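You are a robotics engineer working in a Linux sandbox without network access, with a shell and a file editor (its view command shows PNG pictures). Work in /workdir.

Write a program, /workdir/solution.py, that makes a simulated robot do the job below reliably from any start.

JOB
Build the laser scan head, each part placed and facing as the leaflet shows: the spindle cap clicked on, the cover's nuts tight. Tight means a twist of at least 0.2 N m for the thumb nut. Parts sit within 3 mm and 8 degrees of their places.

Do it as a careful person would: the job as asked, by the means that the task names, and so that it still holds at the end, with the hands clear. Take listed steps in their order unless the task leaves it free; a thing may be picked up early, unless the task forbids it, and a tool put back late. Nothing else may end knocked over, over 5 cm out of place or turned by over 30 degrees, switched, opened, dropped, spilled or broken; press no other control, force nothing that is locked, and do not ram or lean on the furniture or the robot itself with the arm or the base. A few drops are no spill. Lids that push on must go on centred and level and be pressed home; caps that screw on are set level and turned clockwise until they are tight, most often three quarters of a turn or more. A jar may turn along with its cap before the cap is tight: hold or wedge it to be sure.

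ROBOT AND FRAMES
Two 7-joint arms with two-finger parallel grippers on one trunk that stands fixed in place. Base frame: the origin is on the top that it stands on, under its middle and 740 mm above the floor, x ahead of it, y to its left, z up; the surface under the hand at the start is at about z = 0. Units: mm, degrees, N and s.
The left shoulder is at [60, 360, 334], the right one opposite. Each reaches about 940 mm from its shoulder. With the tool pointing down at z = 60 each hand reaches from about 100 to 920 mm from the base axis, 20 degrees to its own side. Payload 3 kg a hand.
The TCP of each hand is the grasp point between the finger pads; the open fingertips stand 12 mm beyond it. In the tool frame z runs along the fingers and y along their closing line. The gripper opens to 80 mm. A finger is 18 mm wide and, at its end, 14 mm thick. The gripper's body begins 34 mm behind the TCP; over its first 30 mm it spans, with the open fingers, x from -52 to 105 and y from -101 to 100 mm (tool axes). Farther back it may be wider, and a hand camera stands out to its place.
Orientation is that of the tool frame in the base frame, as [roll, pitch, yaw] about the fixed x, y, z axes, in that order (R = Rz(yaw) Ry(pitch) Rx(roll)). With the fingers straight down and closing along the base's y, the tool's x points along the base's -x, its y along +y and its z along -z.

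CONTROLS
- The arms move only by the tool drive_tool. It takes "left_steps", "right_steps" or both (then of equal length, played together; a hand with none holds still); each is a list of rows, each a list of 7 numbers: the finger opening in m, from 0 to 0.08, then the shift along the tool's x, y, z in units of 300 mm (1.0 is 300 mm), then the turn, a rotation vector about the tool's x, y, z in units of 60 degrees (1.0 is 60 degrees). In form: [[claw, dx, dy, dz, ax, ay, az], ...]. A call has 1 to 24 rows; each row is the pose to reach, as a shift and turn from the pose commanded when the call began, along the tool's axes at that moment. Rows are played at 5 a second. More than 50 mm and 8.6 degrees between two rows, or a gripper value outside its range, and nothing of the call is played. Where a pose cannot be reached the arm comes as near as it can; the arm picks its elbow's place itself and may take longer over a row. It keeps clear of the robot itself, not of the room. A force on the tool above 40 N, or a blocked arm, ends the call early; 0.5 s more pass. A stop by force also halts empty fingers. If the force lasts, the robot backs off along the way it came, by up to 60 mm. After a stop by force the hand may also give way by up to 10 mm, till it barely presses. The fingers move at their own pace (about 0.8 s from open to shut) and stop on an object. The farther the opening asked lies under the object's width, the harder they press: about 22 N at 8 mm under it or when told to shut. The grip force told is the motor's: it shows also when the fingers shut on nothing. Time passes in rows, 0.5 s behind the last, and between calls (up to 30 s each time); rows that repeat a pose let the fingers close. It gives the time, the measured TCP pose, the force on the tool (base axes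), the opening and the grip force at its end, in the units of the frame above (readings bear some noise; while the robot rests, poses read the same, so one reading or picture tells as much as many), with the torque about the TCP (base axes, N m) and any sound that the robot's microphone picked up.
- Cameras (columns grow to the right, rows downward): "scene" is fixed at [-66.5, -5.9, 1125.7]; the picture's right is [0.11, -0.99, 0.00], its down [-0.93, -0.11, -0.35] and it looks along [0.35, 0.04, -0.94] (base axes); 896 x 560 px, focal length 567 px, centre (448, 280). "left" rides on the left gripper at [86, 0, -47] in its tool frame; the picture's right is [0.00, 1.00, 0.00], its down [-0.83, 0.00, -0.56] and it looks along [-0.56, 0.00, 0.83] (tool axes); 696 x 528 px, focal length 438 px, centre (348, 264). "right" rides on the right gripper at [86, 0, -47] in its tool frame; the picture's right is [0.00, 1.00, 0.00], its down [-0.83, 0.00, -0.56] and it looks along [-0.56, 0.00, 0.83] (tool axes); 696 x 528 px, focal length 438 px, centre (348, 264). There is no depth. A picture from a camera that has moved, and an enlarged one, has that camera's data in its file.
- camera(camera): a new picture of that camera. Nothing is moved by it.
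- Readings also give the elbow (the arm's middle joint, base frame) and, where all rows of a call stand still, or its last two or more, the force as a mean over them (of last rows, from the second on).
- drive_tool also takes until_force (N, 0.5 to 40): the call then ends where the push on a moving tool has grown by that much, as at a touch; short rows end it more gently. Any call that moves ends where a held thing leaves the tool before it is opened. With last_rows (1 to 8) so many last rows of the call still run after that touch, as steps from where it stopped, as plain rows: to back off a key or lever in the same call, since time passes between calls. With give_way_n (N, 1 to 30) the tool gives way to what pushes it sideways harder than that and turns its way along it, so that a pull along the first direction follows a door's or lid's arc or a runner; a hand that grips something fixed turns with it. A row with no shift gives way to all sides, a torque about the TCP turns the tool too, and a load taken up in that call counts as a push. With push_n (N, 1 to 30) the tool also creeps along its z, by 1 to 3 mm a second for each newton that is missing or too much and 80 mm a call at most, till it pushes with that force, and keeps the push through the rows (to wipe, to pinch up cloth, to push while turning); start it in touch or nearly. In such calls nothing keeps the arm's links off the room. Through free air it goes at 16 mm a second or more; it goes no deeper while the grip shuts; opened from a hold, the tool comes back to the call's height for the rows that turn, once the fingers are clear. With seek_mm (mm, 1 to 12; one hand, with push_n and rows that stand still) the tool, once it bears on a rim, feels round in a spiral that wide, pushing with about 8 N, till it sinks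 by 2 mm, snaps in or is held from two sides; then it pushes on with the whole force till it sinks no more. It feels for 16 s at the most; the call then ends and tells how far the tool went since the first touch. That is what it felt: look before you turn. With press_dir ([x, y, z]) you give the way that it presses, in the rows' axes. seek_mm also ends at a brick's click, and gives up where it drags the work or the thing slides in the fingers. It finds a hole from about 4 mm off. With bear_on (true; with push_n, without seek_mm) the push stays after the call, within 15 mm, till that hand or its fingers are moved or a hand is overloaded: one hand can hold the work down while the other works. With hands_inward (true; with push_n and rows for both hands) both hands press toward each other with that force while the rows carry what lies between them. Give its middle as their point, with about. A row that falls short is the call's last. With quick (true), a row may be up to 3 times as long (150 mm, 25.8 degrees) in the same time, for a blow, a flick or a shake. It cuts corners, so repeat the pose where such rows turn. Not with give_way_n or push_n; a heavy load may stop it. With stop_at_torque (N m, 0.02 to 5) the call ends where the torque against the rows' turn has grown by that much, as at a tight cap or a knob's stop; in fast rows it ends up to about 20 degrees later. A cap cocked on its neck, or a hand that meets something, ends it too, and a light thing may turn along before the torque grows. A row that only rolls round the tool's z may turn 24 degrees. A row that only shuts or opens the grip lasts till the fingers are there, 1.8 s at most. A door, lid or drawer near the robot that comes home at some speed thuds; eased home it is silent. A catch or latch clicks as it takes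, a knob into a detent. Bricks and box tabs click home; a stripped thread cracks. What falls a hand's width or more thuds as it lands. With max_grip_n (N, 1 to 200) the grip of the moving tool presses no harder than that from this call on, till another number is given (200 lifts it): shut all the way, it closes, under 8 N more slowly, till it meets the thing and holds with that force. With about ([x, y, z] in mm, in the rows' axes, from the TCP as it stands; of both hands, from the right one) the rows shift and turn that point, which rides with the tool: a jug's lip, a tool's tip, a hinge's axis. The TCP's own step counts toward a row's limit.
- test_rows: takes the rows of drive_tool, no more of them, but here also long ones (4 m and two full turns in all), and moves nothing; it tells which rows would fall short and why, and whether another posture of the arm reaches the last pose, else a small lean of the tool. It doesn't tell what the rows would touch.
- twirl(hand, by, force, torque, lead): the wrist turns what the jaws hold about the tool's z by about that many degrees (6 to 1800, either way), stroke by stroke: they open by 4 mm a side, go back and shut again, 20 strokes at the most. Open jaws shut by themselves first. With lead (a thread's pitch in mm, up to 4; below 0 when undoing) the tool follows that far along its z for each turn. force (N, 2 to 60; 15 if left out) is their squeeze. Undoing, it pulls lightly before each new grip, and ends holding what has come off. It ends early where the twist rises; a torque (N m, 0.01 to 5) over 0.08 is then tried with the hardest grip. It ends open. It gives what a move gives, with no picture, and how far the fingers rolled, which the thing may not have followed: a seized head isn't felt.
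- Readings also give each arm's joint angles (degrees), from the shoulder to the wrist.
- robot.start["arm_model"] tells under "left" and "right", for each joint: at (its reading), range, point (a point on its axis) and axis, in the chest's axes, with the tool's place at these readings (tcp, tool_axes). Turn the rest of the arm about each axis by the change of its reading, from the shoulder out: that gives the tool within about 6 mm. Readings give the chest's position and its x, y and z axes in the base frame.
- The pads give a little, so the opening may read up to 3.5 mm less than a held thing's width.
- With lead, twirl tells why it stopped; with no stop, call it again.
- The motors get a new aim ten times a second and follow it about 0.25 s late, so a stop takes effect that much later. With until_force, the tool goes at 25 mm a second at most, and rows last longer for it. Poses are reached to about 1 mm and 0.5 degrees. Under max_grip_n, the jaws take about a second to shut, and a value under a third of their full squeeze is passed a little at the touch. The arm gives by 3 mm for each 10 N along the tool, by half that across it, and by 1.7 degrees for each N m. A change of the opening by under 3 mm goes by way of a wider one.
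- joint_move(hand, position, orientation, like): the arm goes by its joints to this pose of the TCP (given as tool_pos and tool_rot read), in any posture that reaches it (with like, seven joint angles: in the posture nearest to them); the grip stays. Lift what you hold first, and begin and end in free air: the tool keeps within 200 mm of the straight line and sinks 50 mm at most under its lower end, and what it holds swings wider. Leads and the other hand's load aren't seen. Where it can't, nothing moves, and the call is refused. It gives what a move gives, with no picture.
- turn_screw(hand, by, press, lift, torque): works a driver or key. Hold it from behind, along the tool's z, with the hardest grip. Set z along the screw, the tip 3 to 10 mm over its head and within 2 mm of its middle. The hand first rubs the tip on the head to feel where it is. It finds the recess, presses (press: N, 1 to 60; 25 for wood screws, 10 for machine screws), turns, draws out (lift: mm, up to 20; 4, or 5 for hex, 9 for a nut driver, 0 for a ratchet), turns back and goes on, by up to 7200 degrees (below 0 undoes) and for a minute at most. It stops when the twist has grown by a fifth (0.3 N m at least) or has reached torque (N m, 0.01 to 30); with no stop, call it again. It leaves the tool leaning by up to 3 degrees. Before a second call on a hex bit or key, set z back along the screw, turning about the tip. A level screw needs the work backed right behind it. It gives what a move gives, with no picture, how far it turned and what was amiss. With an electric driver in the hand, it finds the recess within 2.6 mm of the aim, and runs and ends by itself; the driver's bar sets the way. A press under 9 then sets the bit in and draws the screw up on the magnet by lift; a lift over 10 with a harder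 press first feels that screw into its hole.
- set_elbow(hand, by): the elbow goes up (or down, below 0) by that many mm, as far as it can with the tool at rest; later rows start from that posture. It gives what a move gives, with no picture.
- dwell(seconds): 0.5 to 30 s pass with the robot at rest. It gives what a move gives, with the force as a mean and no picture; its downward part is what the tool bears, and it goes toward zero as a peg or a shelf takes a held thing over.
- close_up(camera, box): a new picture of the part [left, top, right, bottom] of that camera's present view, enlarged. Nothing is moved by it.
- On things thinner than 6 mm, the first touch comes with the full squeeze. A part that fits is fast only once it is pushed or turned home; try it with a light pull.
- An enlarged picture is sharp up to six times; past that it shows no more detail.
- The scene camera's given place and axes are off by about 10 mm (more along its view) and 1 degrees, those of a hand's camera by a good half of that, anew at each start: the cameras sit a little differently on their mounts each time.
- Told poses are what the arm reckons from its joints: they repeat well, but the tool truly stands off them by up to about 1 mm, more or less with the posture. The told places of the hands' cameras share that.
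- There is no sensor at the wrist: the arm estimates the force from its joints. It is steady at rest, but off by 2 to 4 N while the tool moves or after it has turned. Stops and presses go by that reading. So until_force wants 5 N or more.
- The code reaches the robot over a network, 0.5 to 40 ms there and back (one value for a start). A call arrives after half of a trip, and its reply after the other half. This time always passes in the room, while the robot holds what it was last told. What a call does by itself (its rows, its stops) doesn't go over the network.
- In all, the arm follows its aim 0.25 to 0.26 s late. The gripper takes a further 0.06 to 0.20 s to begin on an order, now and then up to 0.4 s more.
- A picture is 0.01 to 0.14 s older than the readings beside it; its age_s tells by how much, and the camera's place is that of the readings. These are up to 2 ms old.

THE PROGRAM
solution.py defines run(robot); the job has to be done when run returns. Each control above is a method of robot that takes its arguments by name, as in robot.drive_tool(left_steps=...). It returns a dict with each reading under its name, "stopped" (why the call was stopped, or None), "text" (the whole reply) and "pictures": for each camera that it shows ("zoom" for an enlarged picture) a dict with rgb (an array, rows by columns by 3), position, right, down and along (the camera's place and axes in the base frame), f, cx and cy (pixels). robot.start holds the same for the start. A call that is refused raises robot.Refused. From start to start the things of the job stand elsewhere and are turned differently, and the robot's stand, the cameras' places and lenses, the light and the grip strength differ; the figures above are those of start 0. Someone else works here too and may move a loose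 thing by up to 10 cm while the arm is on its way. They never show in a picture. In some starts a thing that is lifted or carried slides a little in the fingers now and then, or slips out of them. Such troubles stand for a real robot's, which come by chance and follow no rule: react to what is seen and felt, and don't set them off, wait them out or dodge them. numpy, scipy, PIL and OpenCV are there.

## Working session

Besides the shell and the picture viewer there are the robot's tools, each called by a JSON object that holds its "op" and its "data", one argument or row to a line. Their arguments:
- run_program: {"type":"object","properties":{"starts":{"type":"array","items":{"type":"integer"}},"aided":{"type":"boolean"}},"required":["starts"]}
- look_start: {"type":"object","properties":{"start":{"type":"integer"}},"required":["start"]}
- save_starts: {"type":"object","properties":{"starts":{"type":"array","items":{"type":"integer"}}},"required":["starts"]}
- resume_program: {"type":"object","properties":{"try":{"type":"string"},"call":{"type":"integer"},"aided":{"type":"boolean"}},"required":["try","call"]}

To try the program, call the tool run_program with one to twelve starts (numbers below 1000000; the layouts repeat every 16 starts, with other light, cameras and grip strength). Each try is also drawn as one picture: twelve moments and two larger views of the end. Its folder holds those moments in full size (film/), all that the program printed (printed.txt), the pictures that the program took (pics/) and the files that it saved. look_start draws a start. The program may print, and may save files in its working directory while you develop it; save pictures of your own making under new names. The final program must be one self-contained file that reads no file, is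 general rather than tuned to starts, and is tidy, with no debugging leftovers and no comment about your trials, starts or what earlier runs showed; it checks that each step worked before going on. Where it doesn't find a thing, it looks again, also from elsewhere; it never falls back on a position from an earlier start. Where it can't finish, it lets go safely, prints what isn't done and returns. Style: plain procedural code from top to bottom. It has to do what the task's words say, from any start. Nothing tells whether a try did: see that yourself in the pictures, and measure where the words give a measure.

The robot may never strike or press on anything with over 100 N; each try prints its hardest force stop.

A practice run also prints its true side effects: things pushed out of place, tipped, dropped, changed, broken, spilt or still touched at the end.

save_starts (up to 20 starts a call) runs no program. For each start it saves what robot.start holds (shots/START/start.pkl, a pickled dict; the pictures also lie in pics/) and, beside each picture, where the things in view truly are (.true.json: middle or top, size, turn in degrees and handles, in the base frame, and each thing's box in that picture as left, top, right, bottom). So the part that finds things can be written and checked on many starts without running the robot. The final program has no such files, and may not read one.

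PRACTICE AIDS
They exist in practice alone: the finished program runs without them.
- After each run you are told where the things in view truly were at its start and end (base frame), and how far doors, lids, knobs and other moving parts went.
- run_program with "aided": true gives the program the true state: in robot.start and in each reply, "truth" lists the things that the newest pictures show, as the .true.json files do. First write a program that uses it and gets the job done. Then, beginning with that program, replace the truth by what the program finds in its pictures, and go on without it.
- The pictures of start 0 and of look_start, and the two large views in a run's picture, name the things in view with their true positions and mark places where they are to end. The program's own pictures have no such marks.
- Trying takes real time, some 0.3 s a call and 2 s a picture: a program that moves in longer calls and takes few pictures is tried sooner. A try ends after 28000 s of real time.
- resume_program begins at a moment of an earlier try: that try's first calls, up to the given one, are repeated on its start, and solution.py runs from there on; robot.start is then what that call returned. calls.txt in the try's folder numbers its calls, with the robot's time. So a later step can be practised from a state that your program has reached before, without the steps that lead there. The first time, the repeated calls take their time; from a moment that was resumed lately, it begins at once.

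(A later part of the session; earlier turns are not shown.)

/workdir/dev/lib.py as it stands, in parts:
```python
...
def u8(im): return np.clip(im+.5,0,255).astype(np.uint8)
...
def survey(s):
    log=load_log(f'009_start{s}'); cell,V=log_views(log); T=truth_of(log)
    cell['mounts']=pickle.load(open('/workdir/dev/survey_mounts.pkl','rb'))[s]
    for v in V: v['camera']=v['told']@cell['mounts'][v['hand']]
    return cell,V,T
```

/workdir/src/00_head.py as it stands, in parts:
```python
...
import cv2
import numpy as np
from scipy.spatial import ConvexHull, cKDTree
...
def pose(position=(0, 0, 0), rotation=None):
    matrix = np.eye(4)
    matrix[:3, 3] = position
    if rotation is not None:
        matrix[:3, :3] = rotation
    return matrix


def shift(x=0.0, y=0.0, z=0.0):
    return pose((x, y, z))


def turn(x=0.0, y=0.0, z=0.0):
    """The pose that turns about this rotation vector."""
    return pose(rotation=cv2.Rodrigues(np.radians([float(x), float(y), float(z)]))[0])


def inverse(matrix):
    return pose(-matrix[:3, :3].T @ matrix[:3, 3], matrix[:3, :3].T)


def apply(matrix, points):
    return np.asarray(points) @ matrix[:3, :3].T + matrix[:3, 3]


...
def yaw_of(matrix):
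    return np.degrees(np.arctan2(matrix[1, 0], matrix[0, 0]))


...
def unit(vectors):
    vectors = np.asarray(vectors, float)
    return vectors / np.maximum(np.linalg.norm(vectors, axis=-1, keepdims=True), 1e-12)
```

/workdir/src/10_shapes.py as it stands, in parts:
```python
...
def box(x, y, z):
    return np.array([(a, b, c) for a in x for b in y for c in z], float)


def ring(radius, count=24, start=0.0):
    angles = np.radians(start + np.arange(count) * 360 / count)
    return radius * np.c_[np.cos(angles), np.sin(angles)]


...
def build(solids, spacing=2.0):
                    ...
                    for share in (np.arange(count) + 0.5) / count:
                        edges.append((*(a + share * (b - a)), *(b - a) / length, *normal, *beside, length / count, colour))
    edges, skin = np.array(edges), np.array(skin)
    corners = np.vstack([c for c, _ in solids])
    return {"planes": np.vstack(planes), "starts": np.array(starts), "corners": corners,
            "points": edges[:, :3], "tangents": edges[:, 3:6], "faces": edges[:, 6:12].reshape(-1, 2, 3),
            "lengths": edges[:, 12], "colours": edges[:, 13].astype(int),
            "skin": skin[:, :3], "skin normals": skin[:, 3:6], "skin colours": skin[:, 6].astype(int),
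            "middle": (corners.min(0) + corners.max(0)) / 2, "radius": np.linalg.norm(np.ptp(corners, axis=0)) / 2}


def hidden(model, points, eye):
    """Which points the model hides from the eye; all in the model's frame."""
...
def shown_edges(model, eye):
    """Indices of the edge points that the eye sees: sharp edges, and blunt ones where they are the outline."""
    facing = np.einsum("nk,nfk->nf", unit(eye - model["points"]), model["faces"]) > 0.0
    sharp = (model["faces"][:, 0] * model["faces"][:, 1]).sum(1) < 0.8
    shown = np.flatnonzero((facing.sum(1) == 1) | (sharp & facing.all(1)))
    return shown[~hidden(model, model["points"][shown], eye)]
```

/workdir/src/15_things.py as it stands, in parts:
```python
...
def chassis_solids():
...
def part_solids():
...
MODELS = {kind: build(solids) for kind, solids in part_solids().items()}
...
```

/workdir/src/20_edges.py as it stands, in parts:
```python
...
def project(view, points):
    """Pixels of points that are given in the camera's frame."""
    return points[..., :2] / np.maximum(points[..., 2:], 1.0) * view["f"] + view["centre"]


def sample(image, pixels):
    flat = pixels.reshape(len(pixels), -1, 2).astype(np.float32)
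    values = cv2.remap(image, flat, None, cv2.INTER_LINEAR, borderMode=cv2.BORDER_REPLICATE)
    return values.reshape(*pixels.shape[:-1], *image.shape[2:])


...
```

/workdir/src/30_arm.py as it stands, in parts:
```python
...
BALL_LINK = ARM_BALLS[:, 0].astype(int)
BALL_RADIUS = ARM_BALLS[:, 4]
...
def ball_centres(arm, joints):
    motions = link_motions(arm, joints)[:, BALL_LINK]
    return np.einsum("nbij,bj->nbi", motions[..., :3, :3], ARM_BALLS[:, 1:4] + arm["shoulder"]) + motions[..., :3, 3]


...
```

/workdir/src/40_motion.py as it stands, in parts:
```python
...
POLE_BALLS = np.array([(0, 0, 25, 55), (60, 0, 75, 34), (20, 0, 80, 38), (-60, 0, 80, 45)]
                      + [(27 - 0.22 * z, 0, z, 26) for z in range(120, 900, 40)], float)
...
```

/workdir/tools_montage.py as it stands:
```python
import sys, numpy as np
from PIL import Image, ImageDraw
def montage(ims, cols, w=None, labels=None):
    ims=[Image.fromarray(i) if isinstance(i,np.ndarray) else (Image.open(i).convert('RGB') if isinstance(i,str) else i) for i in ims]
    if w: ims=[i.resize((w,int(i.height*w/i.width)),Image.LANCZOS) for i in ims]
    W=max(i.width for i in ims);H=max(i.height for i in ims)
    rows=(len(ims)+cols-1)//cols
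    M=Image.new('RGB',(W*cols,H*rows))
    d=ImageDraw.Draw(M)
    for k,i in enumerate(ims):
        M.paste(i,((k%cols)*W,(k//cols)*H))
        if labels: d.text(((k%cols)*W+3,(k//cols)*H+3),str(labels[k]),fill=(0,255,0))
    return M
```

View /workdir/view/a.png

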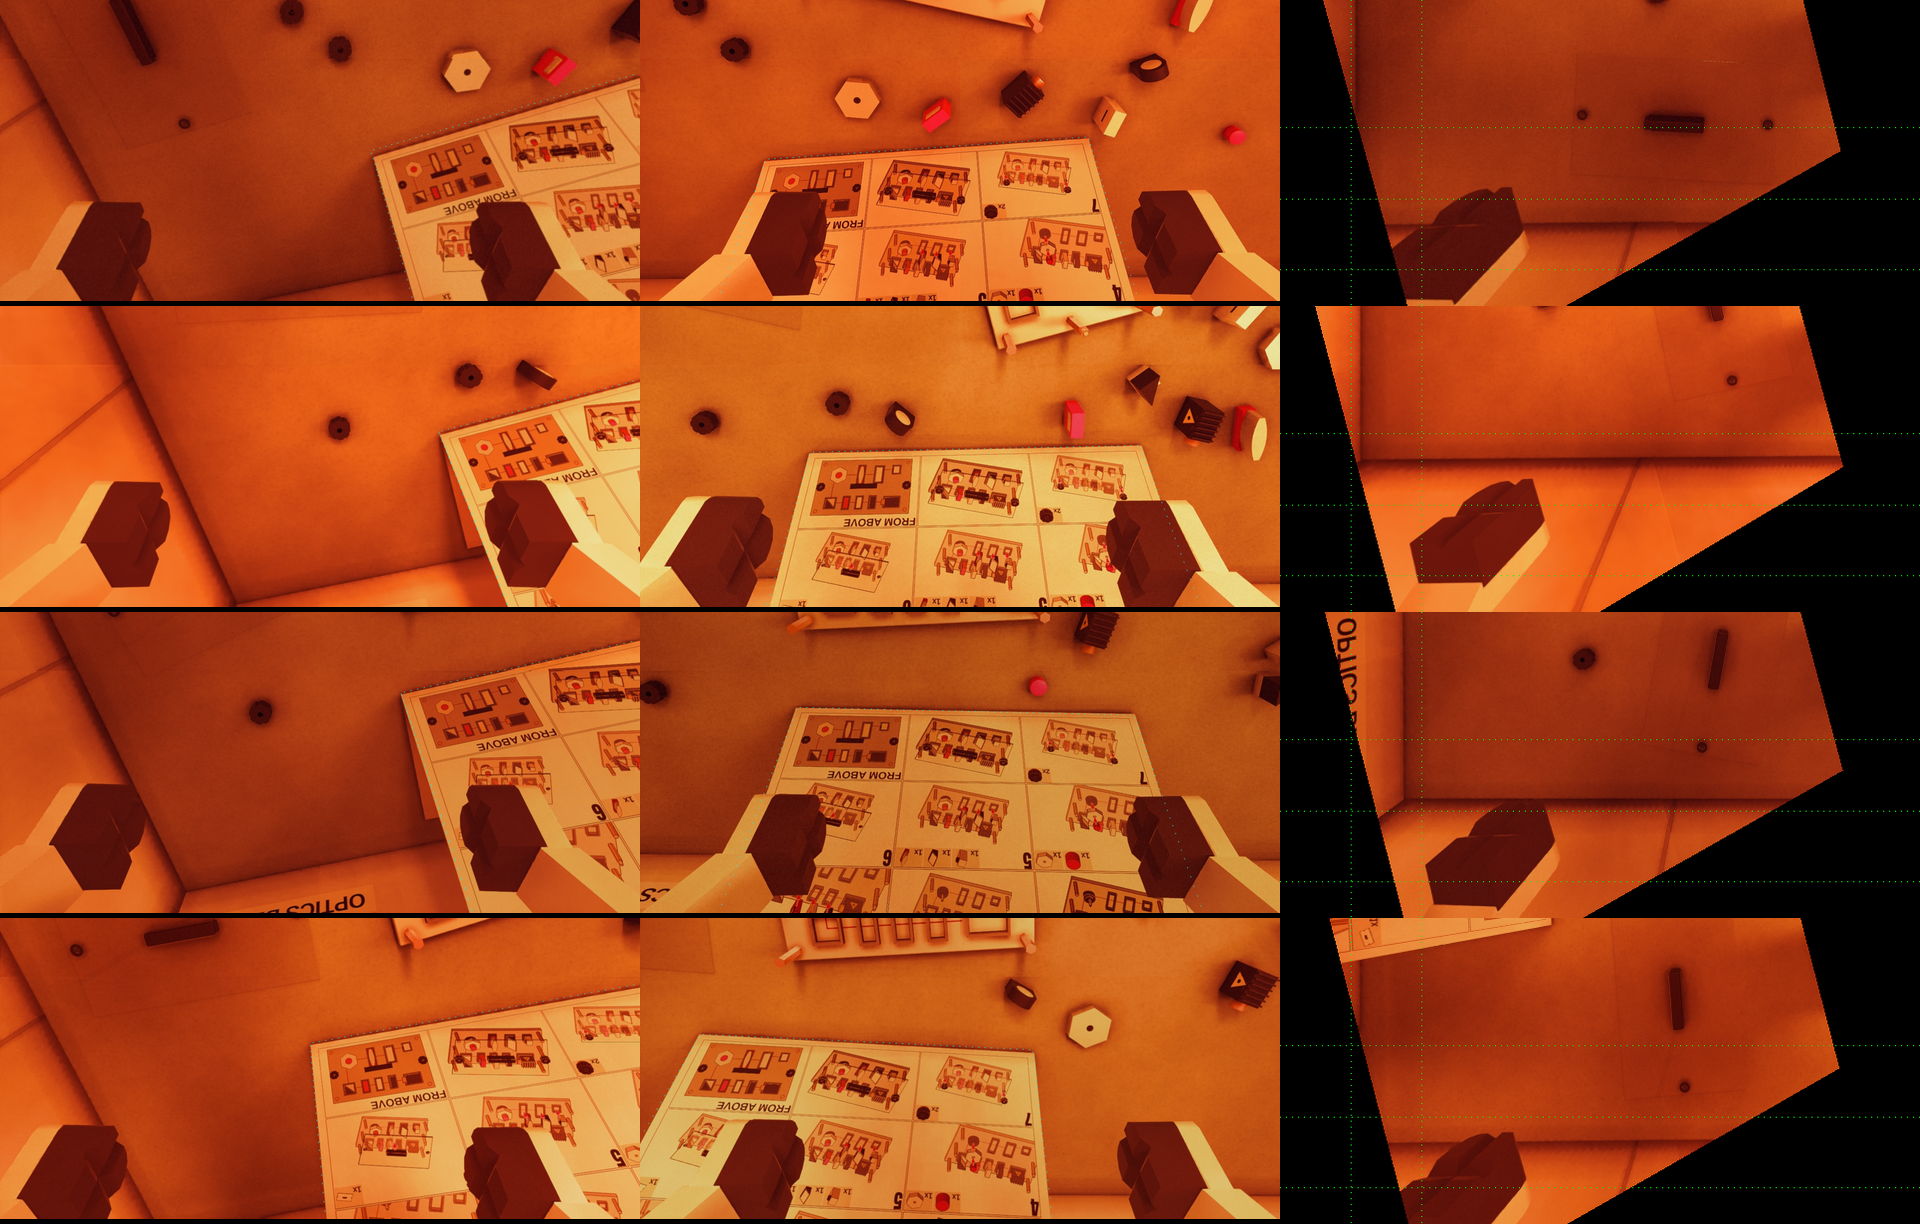

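```bash
cd /workdir && cat > src/50_search.py <<'EOF'

# ---------------------------------------------------------------- searching the bench

# How a face of each colour counts where the picture is dark, red, light or plain; first for faces that look up.
COLOUR_VOTES = np.array([[(1, -1, -1, -0.8), (-0.8, 1.5, -1, -0.8), (-1, -1, 1, -0.4), (-0.4, -0.6, 0.2, 0), (0, -0.6, 0, 0), (-0.6, -1, 0.5, 0)],
                         [(1, -1, -1, -0.8), (-0.5, 1.5, -1, -0.8), (-0.6, -1, 0.4, 0), (-0.3, -0.6, 0.2, 0), (0.3, -0.6, 0, 0), (-0.5, -1, 0.3, 0)]],
                        np.float32)[:, [0, 2, 1, 3, 4, 5]]
BALL_POINTS = 1.08 * unit([(a, b, c) for a in (-1, 0, 1) for b in (-1, 0, 1) for c in (-1, 0, 1) if a or b or c])


def finger_solids(opening):
    """The two fingers in the tool's frame, each as its end and its root."""
    return [box((-10.5, 10.5), side * (opening / 2 + np.array([0, thickness])), levels)
            for side in (-1, 1) for thickness, levels in ((14.5, (-8, 12)), (26, (-34, -8)))]


def blind(view, solids):
    """Marks the parts of a view where these convex solids show as of no use."""
    clear = view.setdefault("clear", np.ones(view["image"].shape[:2], np.uint8))
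    for corners in solids:
        corners = apply(inverse(view["camera"]), corners)
        if corners[:, 2].min() > 5:
            cv2.fillConvexPoly(clear, cv2.convexHull(np.clip(project(view, corners), -2e4, 2e4).astype(np.int32)), 0)


def blind_to_robot(cell, view):
    view.pop("clear", None)
    balls = [POLE_BALLS]
    for hand, arm in cell["arms"].items():
        links = BALL_LINK < (5 if hand == view["hand"] else 7)
        balls += [arm["foot"], np.c_[ball_centres(arm, view["joints"][hand])[0], BALL_RADIUS][links]]
    blind(view, [ball[:3] + (ball[3] - 4) * BALL_POINTS for ball in np.vstack(balls)]
          + [apply(view["tool"], corners) for corners in finger_solids(view["width"])])


def soft_step(values):
    return 0.5 + 0.5 * np.tanh(values)


def bench_maps(view, centre, size, step):
    """What a view shows of a level square of size x size cells of step mm.

    The layers are: the two parts of the edges' doubled direction, dark, red, light, plain, and in sight.
    """
    ticks = (np.arange(2 * size) - size + 0.5) * step / 2 - step / 2
    back = inverse(view["camera"])
    grid = apply(back, centre) + ticks[None, :, None] * back[:3, 0] + ticks[:, None, None] * back[:3, 1]
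    pixels = project(view, grid).astype(np.float32)
    seen = cv2.resize(cv2.remap(view["clear"], pixels, None, cv2.INTER_NEAREST).astype(np.float32), (size, size), interpolation=cv2.INTER_AREA)
    seen = cv2.erode((seen > 0.99).astype(np.float32), np.ones((3, 3)))
    if seen.sum() < 0.02 * seen.size:
        return np.zeros((7, size, size), np.float32)
    patch = cv2.resize(sample(view["image"], pixels), (size, size), interpolation=cv2.INTER_AREA)
    smooth = cv2.GaussianBlur(np.log(patch + 30), (0, 0), 0.7)
    across, along = (cv2.Sobel(smooth, cv2.CV_32F, *order) / 8 for order in ((1, 0), (0, 1)))
    twice = np.array([(across ** 2 - along ** 2).sum(2), (2 * across * along).sum(2)])
    twice /= np.hypot(*twice) + 0.06 ** 2
    r, g, b = np.log((patch + 8) / (np.median(patch[seen > 0], 0) + 8)).transpose(2, 0, 1)
    red = soft_step((r + b - 0.9 * g - 0.35) / 0.15) * soft_step((r - g - 0.1) / 0.1)
    dark, light = soft_step((-g - 0.8) / 0.2) * (1 - red), soft_step((g - 0.3) / 0.12)
    return np.array([*twice, dark, red, light, np.maximum(1 - dark - red - light, 0), np.ones_like(seen)], np.float32) * seen


def stencil(view, model, placed, centre, size, step):
    """How the layers of bench_maps count for a model at this pose."""
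    eye = view["camera"][:3, 3]

    def flat(points):
        return (eye + (points - eye) * ((centre[2] - eye[2]) / (points[:, 2:] - eye[2])))[:, :2]

    own_eye = apply(inverse(placed), eye)
    shown = shown_edges(model, own_eye)
    points = apply(placed, model["points"][shown])
    edge = flat(points)
    along = flat(points + model["tangents"][shown] * model["lengths"][shown, None] @ placed[:3, :3].T) - edge
    length, angle = np.hypot(*along.T), 2 * np.arctan2(along[:, 0], -along[:, 1])
    edge_votes = np.zeros((len(edge), 7))
    edge_votes[:, [0, 1, 6]] = np.c_[np.cos(angle), np.sin(angle), np.full(len(edge), -0.3)] * length[:, None] * 5 * step
    facing = (unit(own_eye - model["skin"]) * model["skin normals"]).sum(1)
    shown = np.flatnonzero(facing > 0.1)
    shown = shown[~hidden(model, model["skin"][shown], own_eye)]
    sideways = (model["skin normals"][shown] @ placed[2, :3] < 0.8).astype(int)
    skin_votes = np.zeros((len(shown), 7))
    skin_votes[:, 2:6] = COLOUR_VOTES[sideways, model["skin colours"][shown]] * facing[shown, None] * model["patch"]
    cells = np.rint((np.vstack([edge, flat(apply(placed, model["skin"][shown]))]) - centre[:2]) / step).astype(int) % size
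    layers = np.zeros((size, size, 7), np.float32)
    np.add.at(layers, (cells[:, 1], cells[:, 0]), np.vstack([edge_votes, skin_votes]))
    return layers.transpose(2, 0, 1)


def search(views, options, centre, span, step):
    """Lays models on the bench within span mm of centre and tells how well they match the views.

    options are (model, poses about the origin). For each the best (score, pose) is returned.
    """
    centre = np.array(centre, float)
    size = fft.next_fast_len(int(2 * (span + 1.2 * max(model["radius"] for model, _ in options) + 10) / step), True)
    maps = [(view, bench_maps(view, centre, size, step)) for view in views]
    ticks = (np.arange(size) - size // 2) * step
    inside = np.hypot(ticks[:, None], ticks) <= span
    maps = [(view, layers) for view, layers in maps if layers[6][inside].any()]
    sight = sum((cv2.blur(layers[6], (int(30 / step),) * 2) for _, layers in maps), np.full((size, size), 0.5))
    spectra = [(view, fft.rfft2(layers)) for view, layers in maps]
    results = []
    for model, poses in options:
        best = (-np.inf, None)
        for rest in poses if spectra else ():
            placed = shift(*centre[:2]) @ rest
            total = sum((spectrum * fft.rfft2(stencil(view, model, placed, centre, size, step)).conj()).sum(0) for view, spectrum in spectra)
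            scores = np.where(inside, fft.irfft2(total, (size, size)) / sight, -np.inf)
            row, column = np.unravel_index(scores.argmax(), scores.shape)
            if scores[row, column] > best[0]:
                best = (scores[row, column], shift(ticks[column], ticks[row]) @ placed)
        results.append(best)
    return results


def spots_of_interest(cell, views):
    """Places on the bench where the views agree that there is something."""
    centre, size, step = np.array([330.0, 40, 15]), 660, 2.0
    maps = np.array([bench_maps(view, centre, size, step) for view in views])
    busy = np.array([cv2.GaussianBlur(np.hypot(layers[0], layers[1]), (0, 0), 9 / step) for layers in maps])
    sight = np.array([cv2.GaussianBlur(layers[6], (0, 0), 9 / step) for layers in maps])
    busy = (np.sqrt(busy * sight).sum(0) / (sight.sum(0) + 0.1)) ** 2
    rows, columns = np.nonzero((busy == cv2.dilate(busy, np.ones((15, 15)))) & (busy > 0.13))
    spots = centre + step * np.c_[columns - size // 2, rows - size // 2, 0 * rows]
    on_bench = (spots[:, 0] > 20) & (spots[:, 0] < 680) & np.all([spots @ wall[:3] + wall[3] > 15 for wall in cell["walls"]], 0)
    return [spot for _, spot in sorted(zip(-busy[rows, columns][on_bench], spots[on_bench].tolist()))]
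EOF
sed -i 's/^import numpy as np$/import numpy as np\nfrom scipy import fft/' src/00_head.py
python - <<'EOF'
s=open('/workdir/src/10_shapes.py').read()
s=s.replace('''"middle": (corners''','''"patch": (1.6 * spacing) ** 2, "middle": (corners''')
open('/workdir/src/10_shapes.py','w').write(s)
s=open('/workdir/src/15_things.py').read()
s+='''
# Into how many like views a thing falls when it is turned about its upright axis.
SYMMETRY = {"laser module": 1, "corner mirror": 1, "collimator lens": 2, "slit plate": 2, "beam shaper": 2, "polygon mirror": 6,
            "spindle cap": 360, "beam sensor": 1, "sloped mirror": 1, "scan lens": 2, "clear cover": 2, "thumb nut": 360, "chassis": 1}
SMALL_PARTS = [kind for kind in SYMMETRY if kind not in ("clear cover", "chassis")]


def standing(kind, step):
    return [turn(z=yaw) for yaw in np.arange(0, 360 / SYMMETRY[kind], step)]
'''
open('/workdir/src/15_things.py','w').write(s)
EOF
cat > dev/t_find.py <<'EOF'
exec(open('/workdir/dev/lib.py').read())
for s in map(int,sys.argv[1:]):
    cell,V,T=survey(s); D=dict(T); t0=time.time()
    cell['walls']=[np.array([0,1,0,530.]),np.array([-1,0,0,750.])]
    for v in V:
        blind_to_robot(cell,v)
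        blind(v,[apply(D['chassis'],c) for c,_ in chassis_solids()]+[apply(D['leaflet'],MODELS['leaflet']['corners'])]+[apply(D['clear cover'],c) for c,_ in part_solids()['clear cover']])
    spots=spots_of_interest(cell,V); t1=time.time()
    print('start',s,len(spots),'spots',round(t1-t0,1))
    for k,P in T:
        if k in SMALL_PARTS:
            d=np.linalg.norm(np.array(spots)[:,:2]-P[:2,3],axis=1)
            if d.min()>15: print('  far spot',k,d.min())
    for sp in spots:
        r=search(V,[(MODELS[k],standing(k,15)) for k in SMALL_PARTS],sp,22,1.5)
        o=np.argsort([-a for a,_ in r]); P=r[o[0]][1]
        k,Q=min(T,key=lambda t:np.linalg.norm(t[1][:2,3]-P[:2,3])); d=np.linalg.norm(Q[:2,3]-P[:2,3]); sym=360/SYMMETRY.get(k,1); dy=(yaw_of(P)-yaw_of(Q)+sym/2)%sym-sym/2
        print('  ',np.round(sp[:2]),'OK ' if k==SMALL_PARTS[o[0]] and d<5 and abs(dy)<15 else 'BAD' if d<30 else '---',f'{k:16s} d={d:.1f} dy={dy:.0f}',' '.join(f'{SMALL_PARTS[i][:7]}={r[i][0]:.0f}' for i in o[:3]))
    print('  time',round(time.time()-t1,1))
EOF
python dev/t_find.py 3 13
```

```text
start 3 64 spots 0.8
  far spot laser module 15.106593916436767
  far spot slit plate 18.24828759089466
  far spot scan lens 21.213203435596427
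  far spot sloped mirror 17.0
  far spot polygon mirror 25.495097567963924
  far spot thumb nut 16.0312195418814
   [196.  76.] OK  corner mirror    d=0.7 dy=2 corner =1112 collima=387 thumb n=95
   [450.  66.] OK  collimator lens  d=0.7 dy=0 collima=1285 thumb n=448 beam sh=25
   [184. -88.] OK  thumb nut        d=1.4 dy=0 thumb n=782 corner =197 collima=128
   [140.  82.] OK  spindle cap      d=1.0 dy=0 spindle=673 thumb n=-184 beam se=-369
   [380. 378.] OK  scan lens        d=1.5 dy=6 scan le=1418 sloped =442 slit pl=439
   [ 228. -262.] OK  thumb nut        d=1.1 dy=0 thumb n=847 collima=183 corner =104
   [310. 150.] OK  beam sensor      d=1.6 dy=7 beam se=636 slit pl=206 polygon=-183
   [148. -12.] OK  beam shaper      d=0.7 dy=1 beam sh=1444 spindle=367 collima=47
   [348. 198.] BAD sloped mirror    d=6.0 dy=-6 sloped =682 thumb n=-3 collima=-105
   [434. 314.] OK  laser module     d=1.7 dy=5 laser m=1544 collima=636 thumb n=460
   [462. 314.] OK  laser module     d=3.9 dy=-10 laser m=830 collima=496 thumb n=440
   [306. 192.] OK  sloped mirror    d=1.0 dy=-6 sloped =1425 thumb n=-41 collima=-112
   [ 410. -146.] --- chassis          d=115.4 dy=-93 sloped =1613 laser m=1577 polygon=883
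   [ 46. -44.] --- beam shaper      d=117.4 dy=-14 laser m=755 sloped =694 collima=565
   [150. 224.] OK  slit plate       d=0.0 dy=5 slit pl=608 beam se=27 polygon=-222
   [118. 298.] --- slit plate       d=95.5 dy=20 laser m=259 slit pl=177 sloped =146
   [404. 414.] OK  scan lens        d=1.5 dy=6 scan le=1282 slit pl=554 sloped =440
   [400.  62.] --- collimator lens  d=70.2 dy=30 sloped =979 polygon=734 collima=496
   [  70. -270.] --- thumb nut        d=154.5 dy=0 polygon=899 corner =424 beam se=340
   [406. -52.] --- chassis          d=73.3 dy=-93 sloped =1086 laser m=1082 polygon=626
   [402. -18.] --- chassis          d=77.8 dy=-93 sloped =1255 laser m=933 polygon=579
   [60. 32.] --- spindle cap      d=107.6 dy=-0 laser m=1015 sloped =729 collima=534
   [400.  18.] --- collimator lens  d=81.6 dy=30 sloped =1560 laser m=786 polygon=778
   [348. 698.] --- scan lens        d=321.9 dy=-54 beam se=132 scan le=18 slit pl=-9
   [474. 150.] OK  polygon mirror   d=4.0 dy=-9 polygon=404 beam se=-7 slit pl=-18
   [406. 698.] --- scan lens        d=320.8 dy=36 beam se=99 slit pl=75 scan le=59
   [ 76. 272.] --- slit plate       d=96.9 dy=-10 polygon=622 sloped =346 corner =257
   [ 116. -304.] --- thumb nut        d=122.7 dy=0 slit pl=91 beam se=85 corner =39
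   [268. 698.] --- scan lens        d=322.1 dy=-54 beam se=-51 slit pl=-95 scan le=-150
   [ 304. -202.] --- thumb nut        d=112.5 dy=0 polygon=1183 sloped =822 corner =430
   [510. 132.] OK  polygon mirror   d=4.0 dy=6 polygon=726 beam se=-1 slit pl=-68
   [ 118. -410.] --- thumb nut        d=173.7 dy=0 corner =388 polygon=301 slit pl=214
   [ 78. 446.] --- slit plate       d=227.2 dy=80 sloped =633 laser m=543 polygon=445
   [226. 500.] --- scan lens        d=202.6 dy=-54 slit pl=-220 sloped =-225 scan le=-242
   [284. 500.] --- scan lens        d=166.0 dy=-54 scan le=-151 sloped =-160 corner =-256
   [384. 500.] --- scan lens        d=113.0 dy=-54 scan le=-208 sloped =-218 slit pl=-259
   [328. 500.] --- scan lens        d=129.3 dy=-54 scan le=-202 sloped =-202 slit pl=-262
   [ 374. -198.] --- chassis          d=124.9 dy=117 polygon=1200 sloped =743 scan le=602
   [  80. -446.] --- thumb nut        d=214.6 dy=-0 sloped =480 corner =411 beam se=319
   [ 44. 500.] --- slit plate       d=303.0 dy=65 beam se=-1 slit pl=-9 corner =-51
   [440. 500.] --- scan lens        d=128.8 dy=-54 scan le=-147 sloped =-148 beam se=-229
   [ 140. -342.] --- thumb nut        d=115.3 dy=0 scan le=106 slit pl=72 beam se=65
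   [ 350. -406.] BAD clear cover      d=12.5 dy=-86 sloped =141 scan le=99 thumb n=95
   [486. 500.] --- scan lens        d=148.8 dy=-54 scan le=-154 slit pl=-154 sloped =-166
   [594. 500.] --- scan lens        d=212.8 dy=-54 slit pl=-5 beam se=-26 corner =-92
   [540. 500.] --- scan lens        d=174.2 dy=-54 slit pl=-56 beam se=-71 collima=-110
   [660. 500.] --- laser module     d=268.0 dy=110 slit pl=32 beam se=7 corner =-69
   [358.  80.] --- collimator lens  d=76.6 dy=-60 sloped =889 polygon=467 beam sh=309
   [118. 410.] --- slit plate       d=180.2 dy=-70 corner =301 polygon=264 slit pl=156
   [ 352. -292.] --- clear cover      d=129.4 dy=-86 spindle=-9 beam se=-324 thumb n=-347
   [ 242. -122.] --- thumb nut        d=85.9 dy=0 sloped =182 scan le=147 polygon=115
   [232.  22.] --- corner mirror    d=76.7 dy=-103 beam se=285 sloped =285 beam sh=284
   [564.  92.] --- polygon mirror   d=104.1 dy=6 polygon=163 beam se=107 collima=99
   [ 244. -158.] --- thumb nut        d=93.5 dy=0 sloped =175 scan le=158 polygon=109
   [ 34. 446.] --- slit plate       d=228.1 dy=80 sloped =713 scan le=485 polygon=288
   [238. -36.] --- thumb nut        d=78.7 dy=0 sloped =112 scan le=101 polygon=100
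   [264.  76.] --- corner mirror    d=75.4 dy=-13 sloped =504 spindle=72 thumb n=28
   [ 514. -296.] --- leaflet          d=191.8 dy=-177 corner =307 sloped =251 scan le=195
   [ 516. -250.] --- leaflet          d=158.4 dy=-177 corner =388 sloped =307 laser m=285
   [ 518. -176.] --- leaflet          d=113.8 dy=-87 sloped =217 beam se=178 laser m=174
   [ 278. -276.] --- thumb nut        d=69.2 dy=0 polygon=-373 slit pl=-377 beam se=-388
   [526.  -4.] --- collimator lens  d=111.5 dy=30 slit pl=118 beam se=107 beam sh=102
   [ 522. -100.] --- leaflet          d=94.0 dy=-87 beam se=156 sloped =124 scan le=116
   [ 520. -140.] --- leaflet          d=95.3 dy=-87 beam se=147 scan le=108 sloped =80
  time 29.0
start 13 61 spots 0.7
  far spot laser module 21.97878905388398
  far spot scan lens 15.620499351813308
  far spot sloped mirror 23.600847442411894
  far spot polygon mirror 29.017236257093817
   [346. -32.] OK  corner mirror    d=0.5 dy=5 corner =787 collima=309 thumb n=-1
   [326. 112.] OK  scan lens        d=0.7 dy=2 scan le=1906 slit pl=325 sloped =302
   [300. 138.] OK  scan lens        d=0.5 dy=2 scan le=1934 sloped =307 slit pl=288
   [254. 226.] OK  beam sensor      d=0.7 dy=-7 beam se=739 slit pl=168 polygon=-191
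   [314. 364.] OK  spindle cap      d=0.5 dy=0 spindle=848 beam sh=-86 thumb n=-108
   [224. 342.] OK  beam shaper      d=0.7 dy=-2 beam sh=1419 spindle=308 collima=103
   [424.  82.] BAD laser module     d=7.4 dy=1 laser m=1169 collima=672 thumb n=417
   [514. 334.] OK  collimator lens  d=1.8 dy=-4 collima=1236 thumb n=331 corner =267
   [198. 120.] BAD polygon mirror   d=8.4 dy=-17 polygon=-19 beam se=-76 slit pl=-112
   [282. 312.] OK  slit plate       d=1.1 dy=1 slit pl=794 beam se=87 polygon=-110
   [462. 192.] OK  sloped mirror    d=2.5 dy=-4 sloped =1333 thumb n=35 collima=-85
   [114. 300.] --- beam shaper      d=124.1 dy=58 laser m=310 sloped =220 slit pl=192
   [270. 698.] --- spindle cap      d=318.8 dy=0 slit pl=-83 beam se=-84 scan le=-98
   [ 488. -170.] OK  thumb nut        d=1.6 dy=0 thumb n=874 corner =214 collima=84
   [ 464. -298.] OK  thumb nut        d=1.6 dy=0 thumb n=972 corner =210 collima=106
   [ 374. -248.] --- thumb nut        d=119.6 dy=0 laser m=898 sloped =802 polygon=767
   [ 382. -164.] --- thumb nut        d=110.8 dy=0 sloped =916 laser m=745 polygon=739
   [ 44. -44.] --- polygon mirror   d=198.5 dy=-2 laser m=655 sloped =631 collima=486
   [344. 698.] --- spindle cap      d=349.2 dy=0 beam se=173 slit pl=47 corner =36
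   [408. 698.] --- spindle cap      d=364.2 dy=0 corner =190 beam se=155 slit pl=80
   [492. 232.] BAD sloped mirror    d=5.1 dy=-4 sloped =676 corner =-111 thumb n=-116
   [412. 126.] OK  laser module     d=0.6 dy=1 laser m=2048 collima=628 thumb n=512
   [  52. -272.] --- chassis          d=219.9 dy=51 polygon=1148 sloped =477 slit pl=421
   [54. 34.] --- polygon mirror   d=158.7 dy=-17 laser m=598 sloped =414 collima=365
   [ 76. 272.] --- beam shaper      d=163.2 dy=28 polygon=610 sloped =444 corner =294
   [438. 500.] --- spindle cap      d=183.9 dy=0 scan le=-138 sloped =-162 slit pl=-258
   [352. 500.] --- spindle cap      d=142.6 dy=0 scan le=-198 sloped =-199 corner =-269
   [ 118. -408.] --- clear cover      d=150.5 dy=40 corner =292 polygon=193 slit pl=160
   [490. 500.] --- collimator lens  d=171.7 dy=-64 scan le=-148 slit pl=-159 sloped =-160
   [224. 500.] --- spindle cap      d=159.7 dy=0 sloped =-206 slit pl=-224 scan le=-232
   [  58. -458.] --- clear cover      d=191.1 dy=-65 corner =577 collima=508 sloped =478
   [ 116. -304.] --- chassis          d=192.1 dy=-129 beam se=159 slit pl=159 corner =129
   [ 78. 446.] --- beam shaper      d=184.0 dy=-62 sloped =540 polygon=460 laser m=449
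   [666. 500.] --- collimator lens  d=233.0 dy=-64 slit pl=23 beam se=-6 corner =-39
   [576. 500.] --- collimator lens  d=168.7 dy=-64 slit pl=-31 beam se=-61 collima=-91
   [624. 500.] --- collimator lens  d=191.2 dy=-64 slit pl=7 beam se=-32 collima=-59
   [ 32. 500.] --- beam shaper      d=244.6 dy=-77 slit pl=-9 beam se=-13 corner =-26
   [ 140. -342.] --- clear cover      d=168.4 dy=-80 scan le=83 slit pl=75 beam se=57
   [ 96. 500.] --- beam shaper      d=194.5 dy=-77 slit pl=-48 beam se=-57 corner =-80
   [140. 364.] --- beam shaper      d=90.9 dy=13 scan le=49 polygon=48 beam se=19
   [116. 410.] --- beam shaper      d=126.0 dy=13 polygon=281 corner =266 slit pl=160
   [ 334. -272.] --- chassis          d=115.3 dy=36 polygon=427 scan le=305 sloped =215
   [ 194. -260.] --- chassis          d=75.5 dy=36 polygon=332 sloped =275 scan le=115
   [ 298. -268.] --- chassis          d=98.4 dy=36 polygon=418 scan le=225 sloped =171
   [ 230. -262.] --- chassis          d=66.0 dy=36 polygon=404 scan le=176 sloped =174
   [ 34. 446.] --- beam shaper      d=192.0 dy=-62 sloped =643 scan le=412 polygon=279
   [538.  74.] --- laser module     d=152.4 dy=136 laser m=427 corner =361 slit pl=338
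   [544.   2.] --- leaflet          d=122.2 dy=176 corner =442 sloped =433 laser m=432
   [ 238. -328.] --- clear cover      d=128.8 dy=85 spindle=13 beam se=-259 thumb n=-264
   [ 318. -106.] --- corner mirror    d=94.0 dy=35 scan le=215 collima=170 sloped =146
   [ 288. -102.] --- chassis          d=86.8 dy=96 scan le=130 polygon=119 collima=104
   [ 552. -136.] --- thumb nut        d=90.9 dy=0 sloped =272 corner =261 beam se=247
   [ 246. -432.] --- clear cover      d=32.1 dy=85 spindle=73 beam sh=48 collima=35
   [ 574. -308.] --- thumb nut        d=120.8 dy=0 corner =223 beam se=189 thumb n=180
   [210. -92.] --- chassis          d=77.6 dy=36 polygon=257 sloped =109 scan le=51
   [ 108. -120.] --- chassis          d=124.1 dy=-144 sloped =193 scan le=143 polygon=78
   [546. -60.] --- leaflet          d=101.5 dy=-4 laser m=282 slit pl=274 corner =264
   [ 556. -214.] --- thumb nut        d=98.4 dy=0 sloped =300 corner =264 scan le=257
   [ 100. -194.] --- chassis          d=120.1 dy=171 scan le=87 sloped =72 thumb n=42
   [ 660. -314.] --- thumb nut        d=194.5 dy=0 laser m=201 corner =195 scan le=193
   [ 634. -312.] --- thumb nut        d=180.5 dy=0 laser m=217 scan le=217 corner =200
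  time 24.5
```

```bash
cd /workdir && python - <<'EOF'
exec(open('/workdir/dev/lib.py').read())
ims=[]
for s,k in [(3,5),(3,4),(13,1),(11,5)]:
    cell,V,T=survey(s); D=dict(T); v=V[k]
    blind_to_robot(cell,v)
    im=u8(v['image']); c,_=cv2.findContours(1-v['clear'],cv2.RETR_LIST,cv2.CHAIN_APPROX_NONE); cv2.drawContours(im,c,-1,(0,255,255),1)
    C=inverse(v['camera'])
    for cx,cy,rs in((0,0,(50,60)),(60,360,(70,80,100)),(60,-360,(70,80,100))):
        for r in rs:
            p=project(v,apply(C,np.c_[ring(r,60)+(cx,cy),np.zeros(60)]))
            for q in p: cv2.circle(im,(int(q[0]),int(q[1])),1,(0,0,255),-1)
    ims.append(im[600:])
montage(ims,1,1392).save('view/a.png')
EOF
```

```text
(no output)
```

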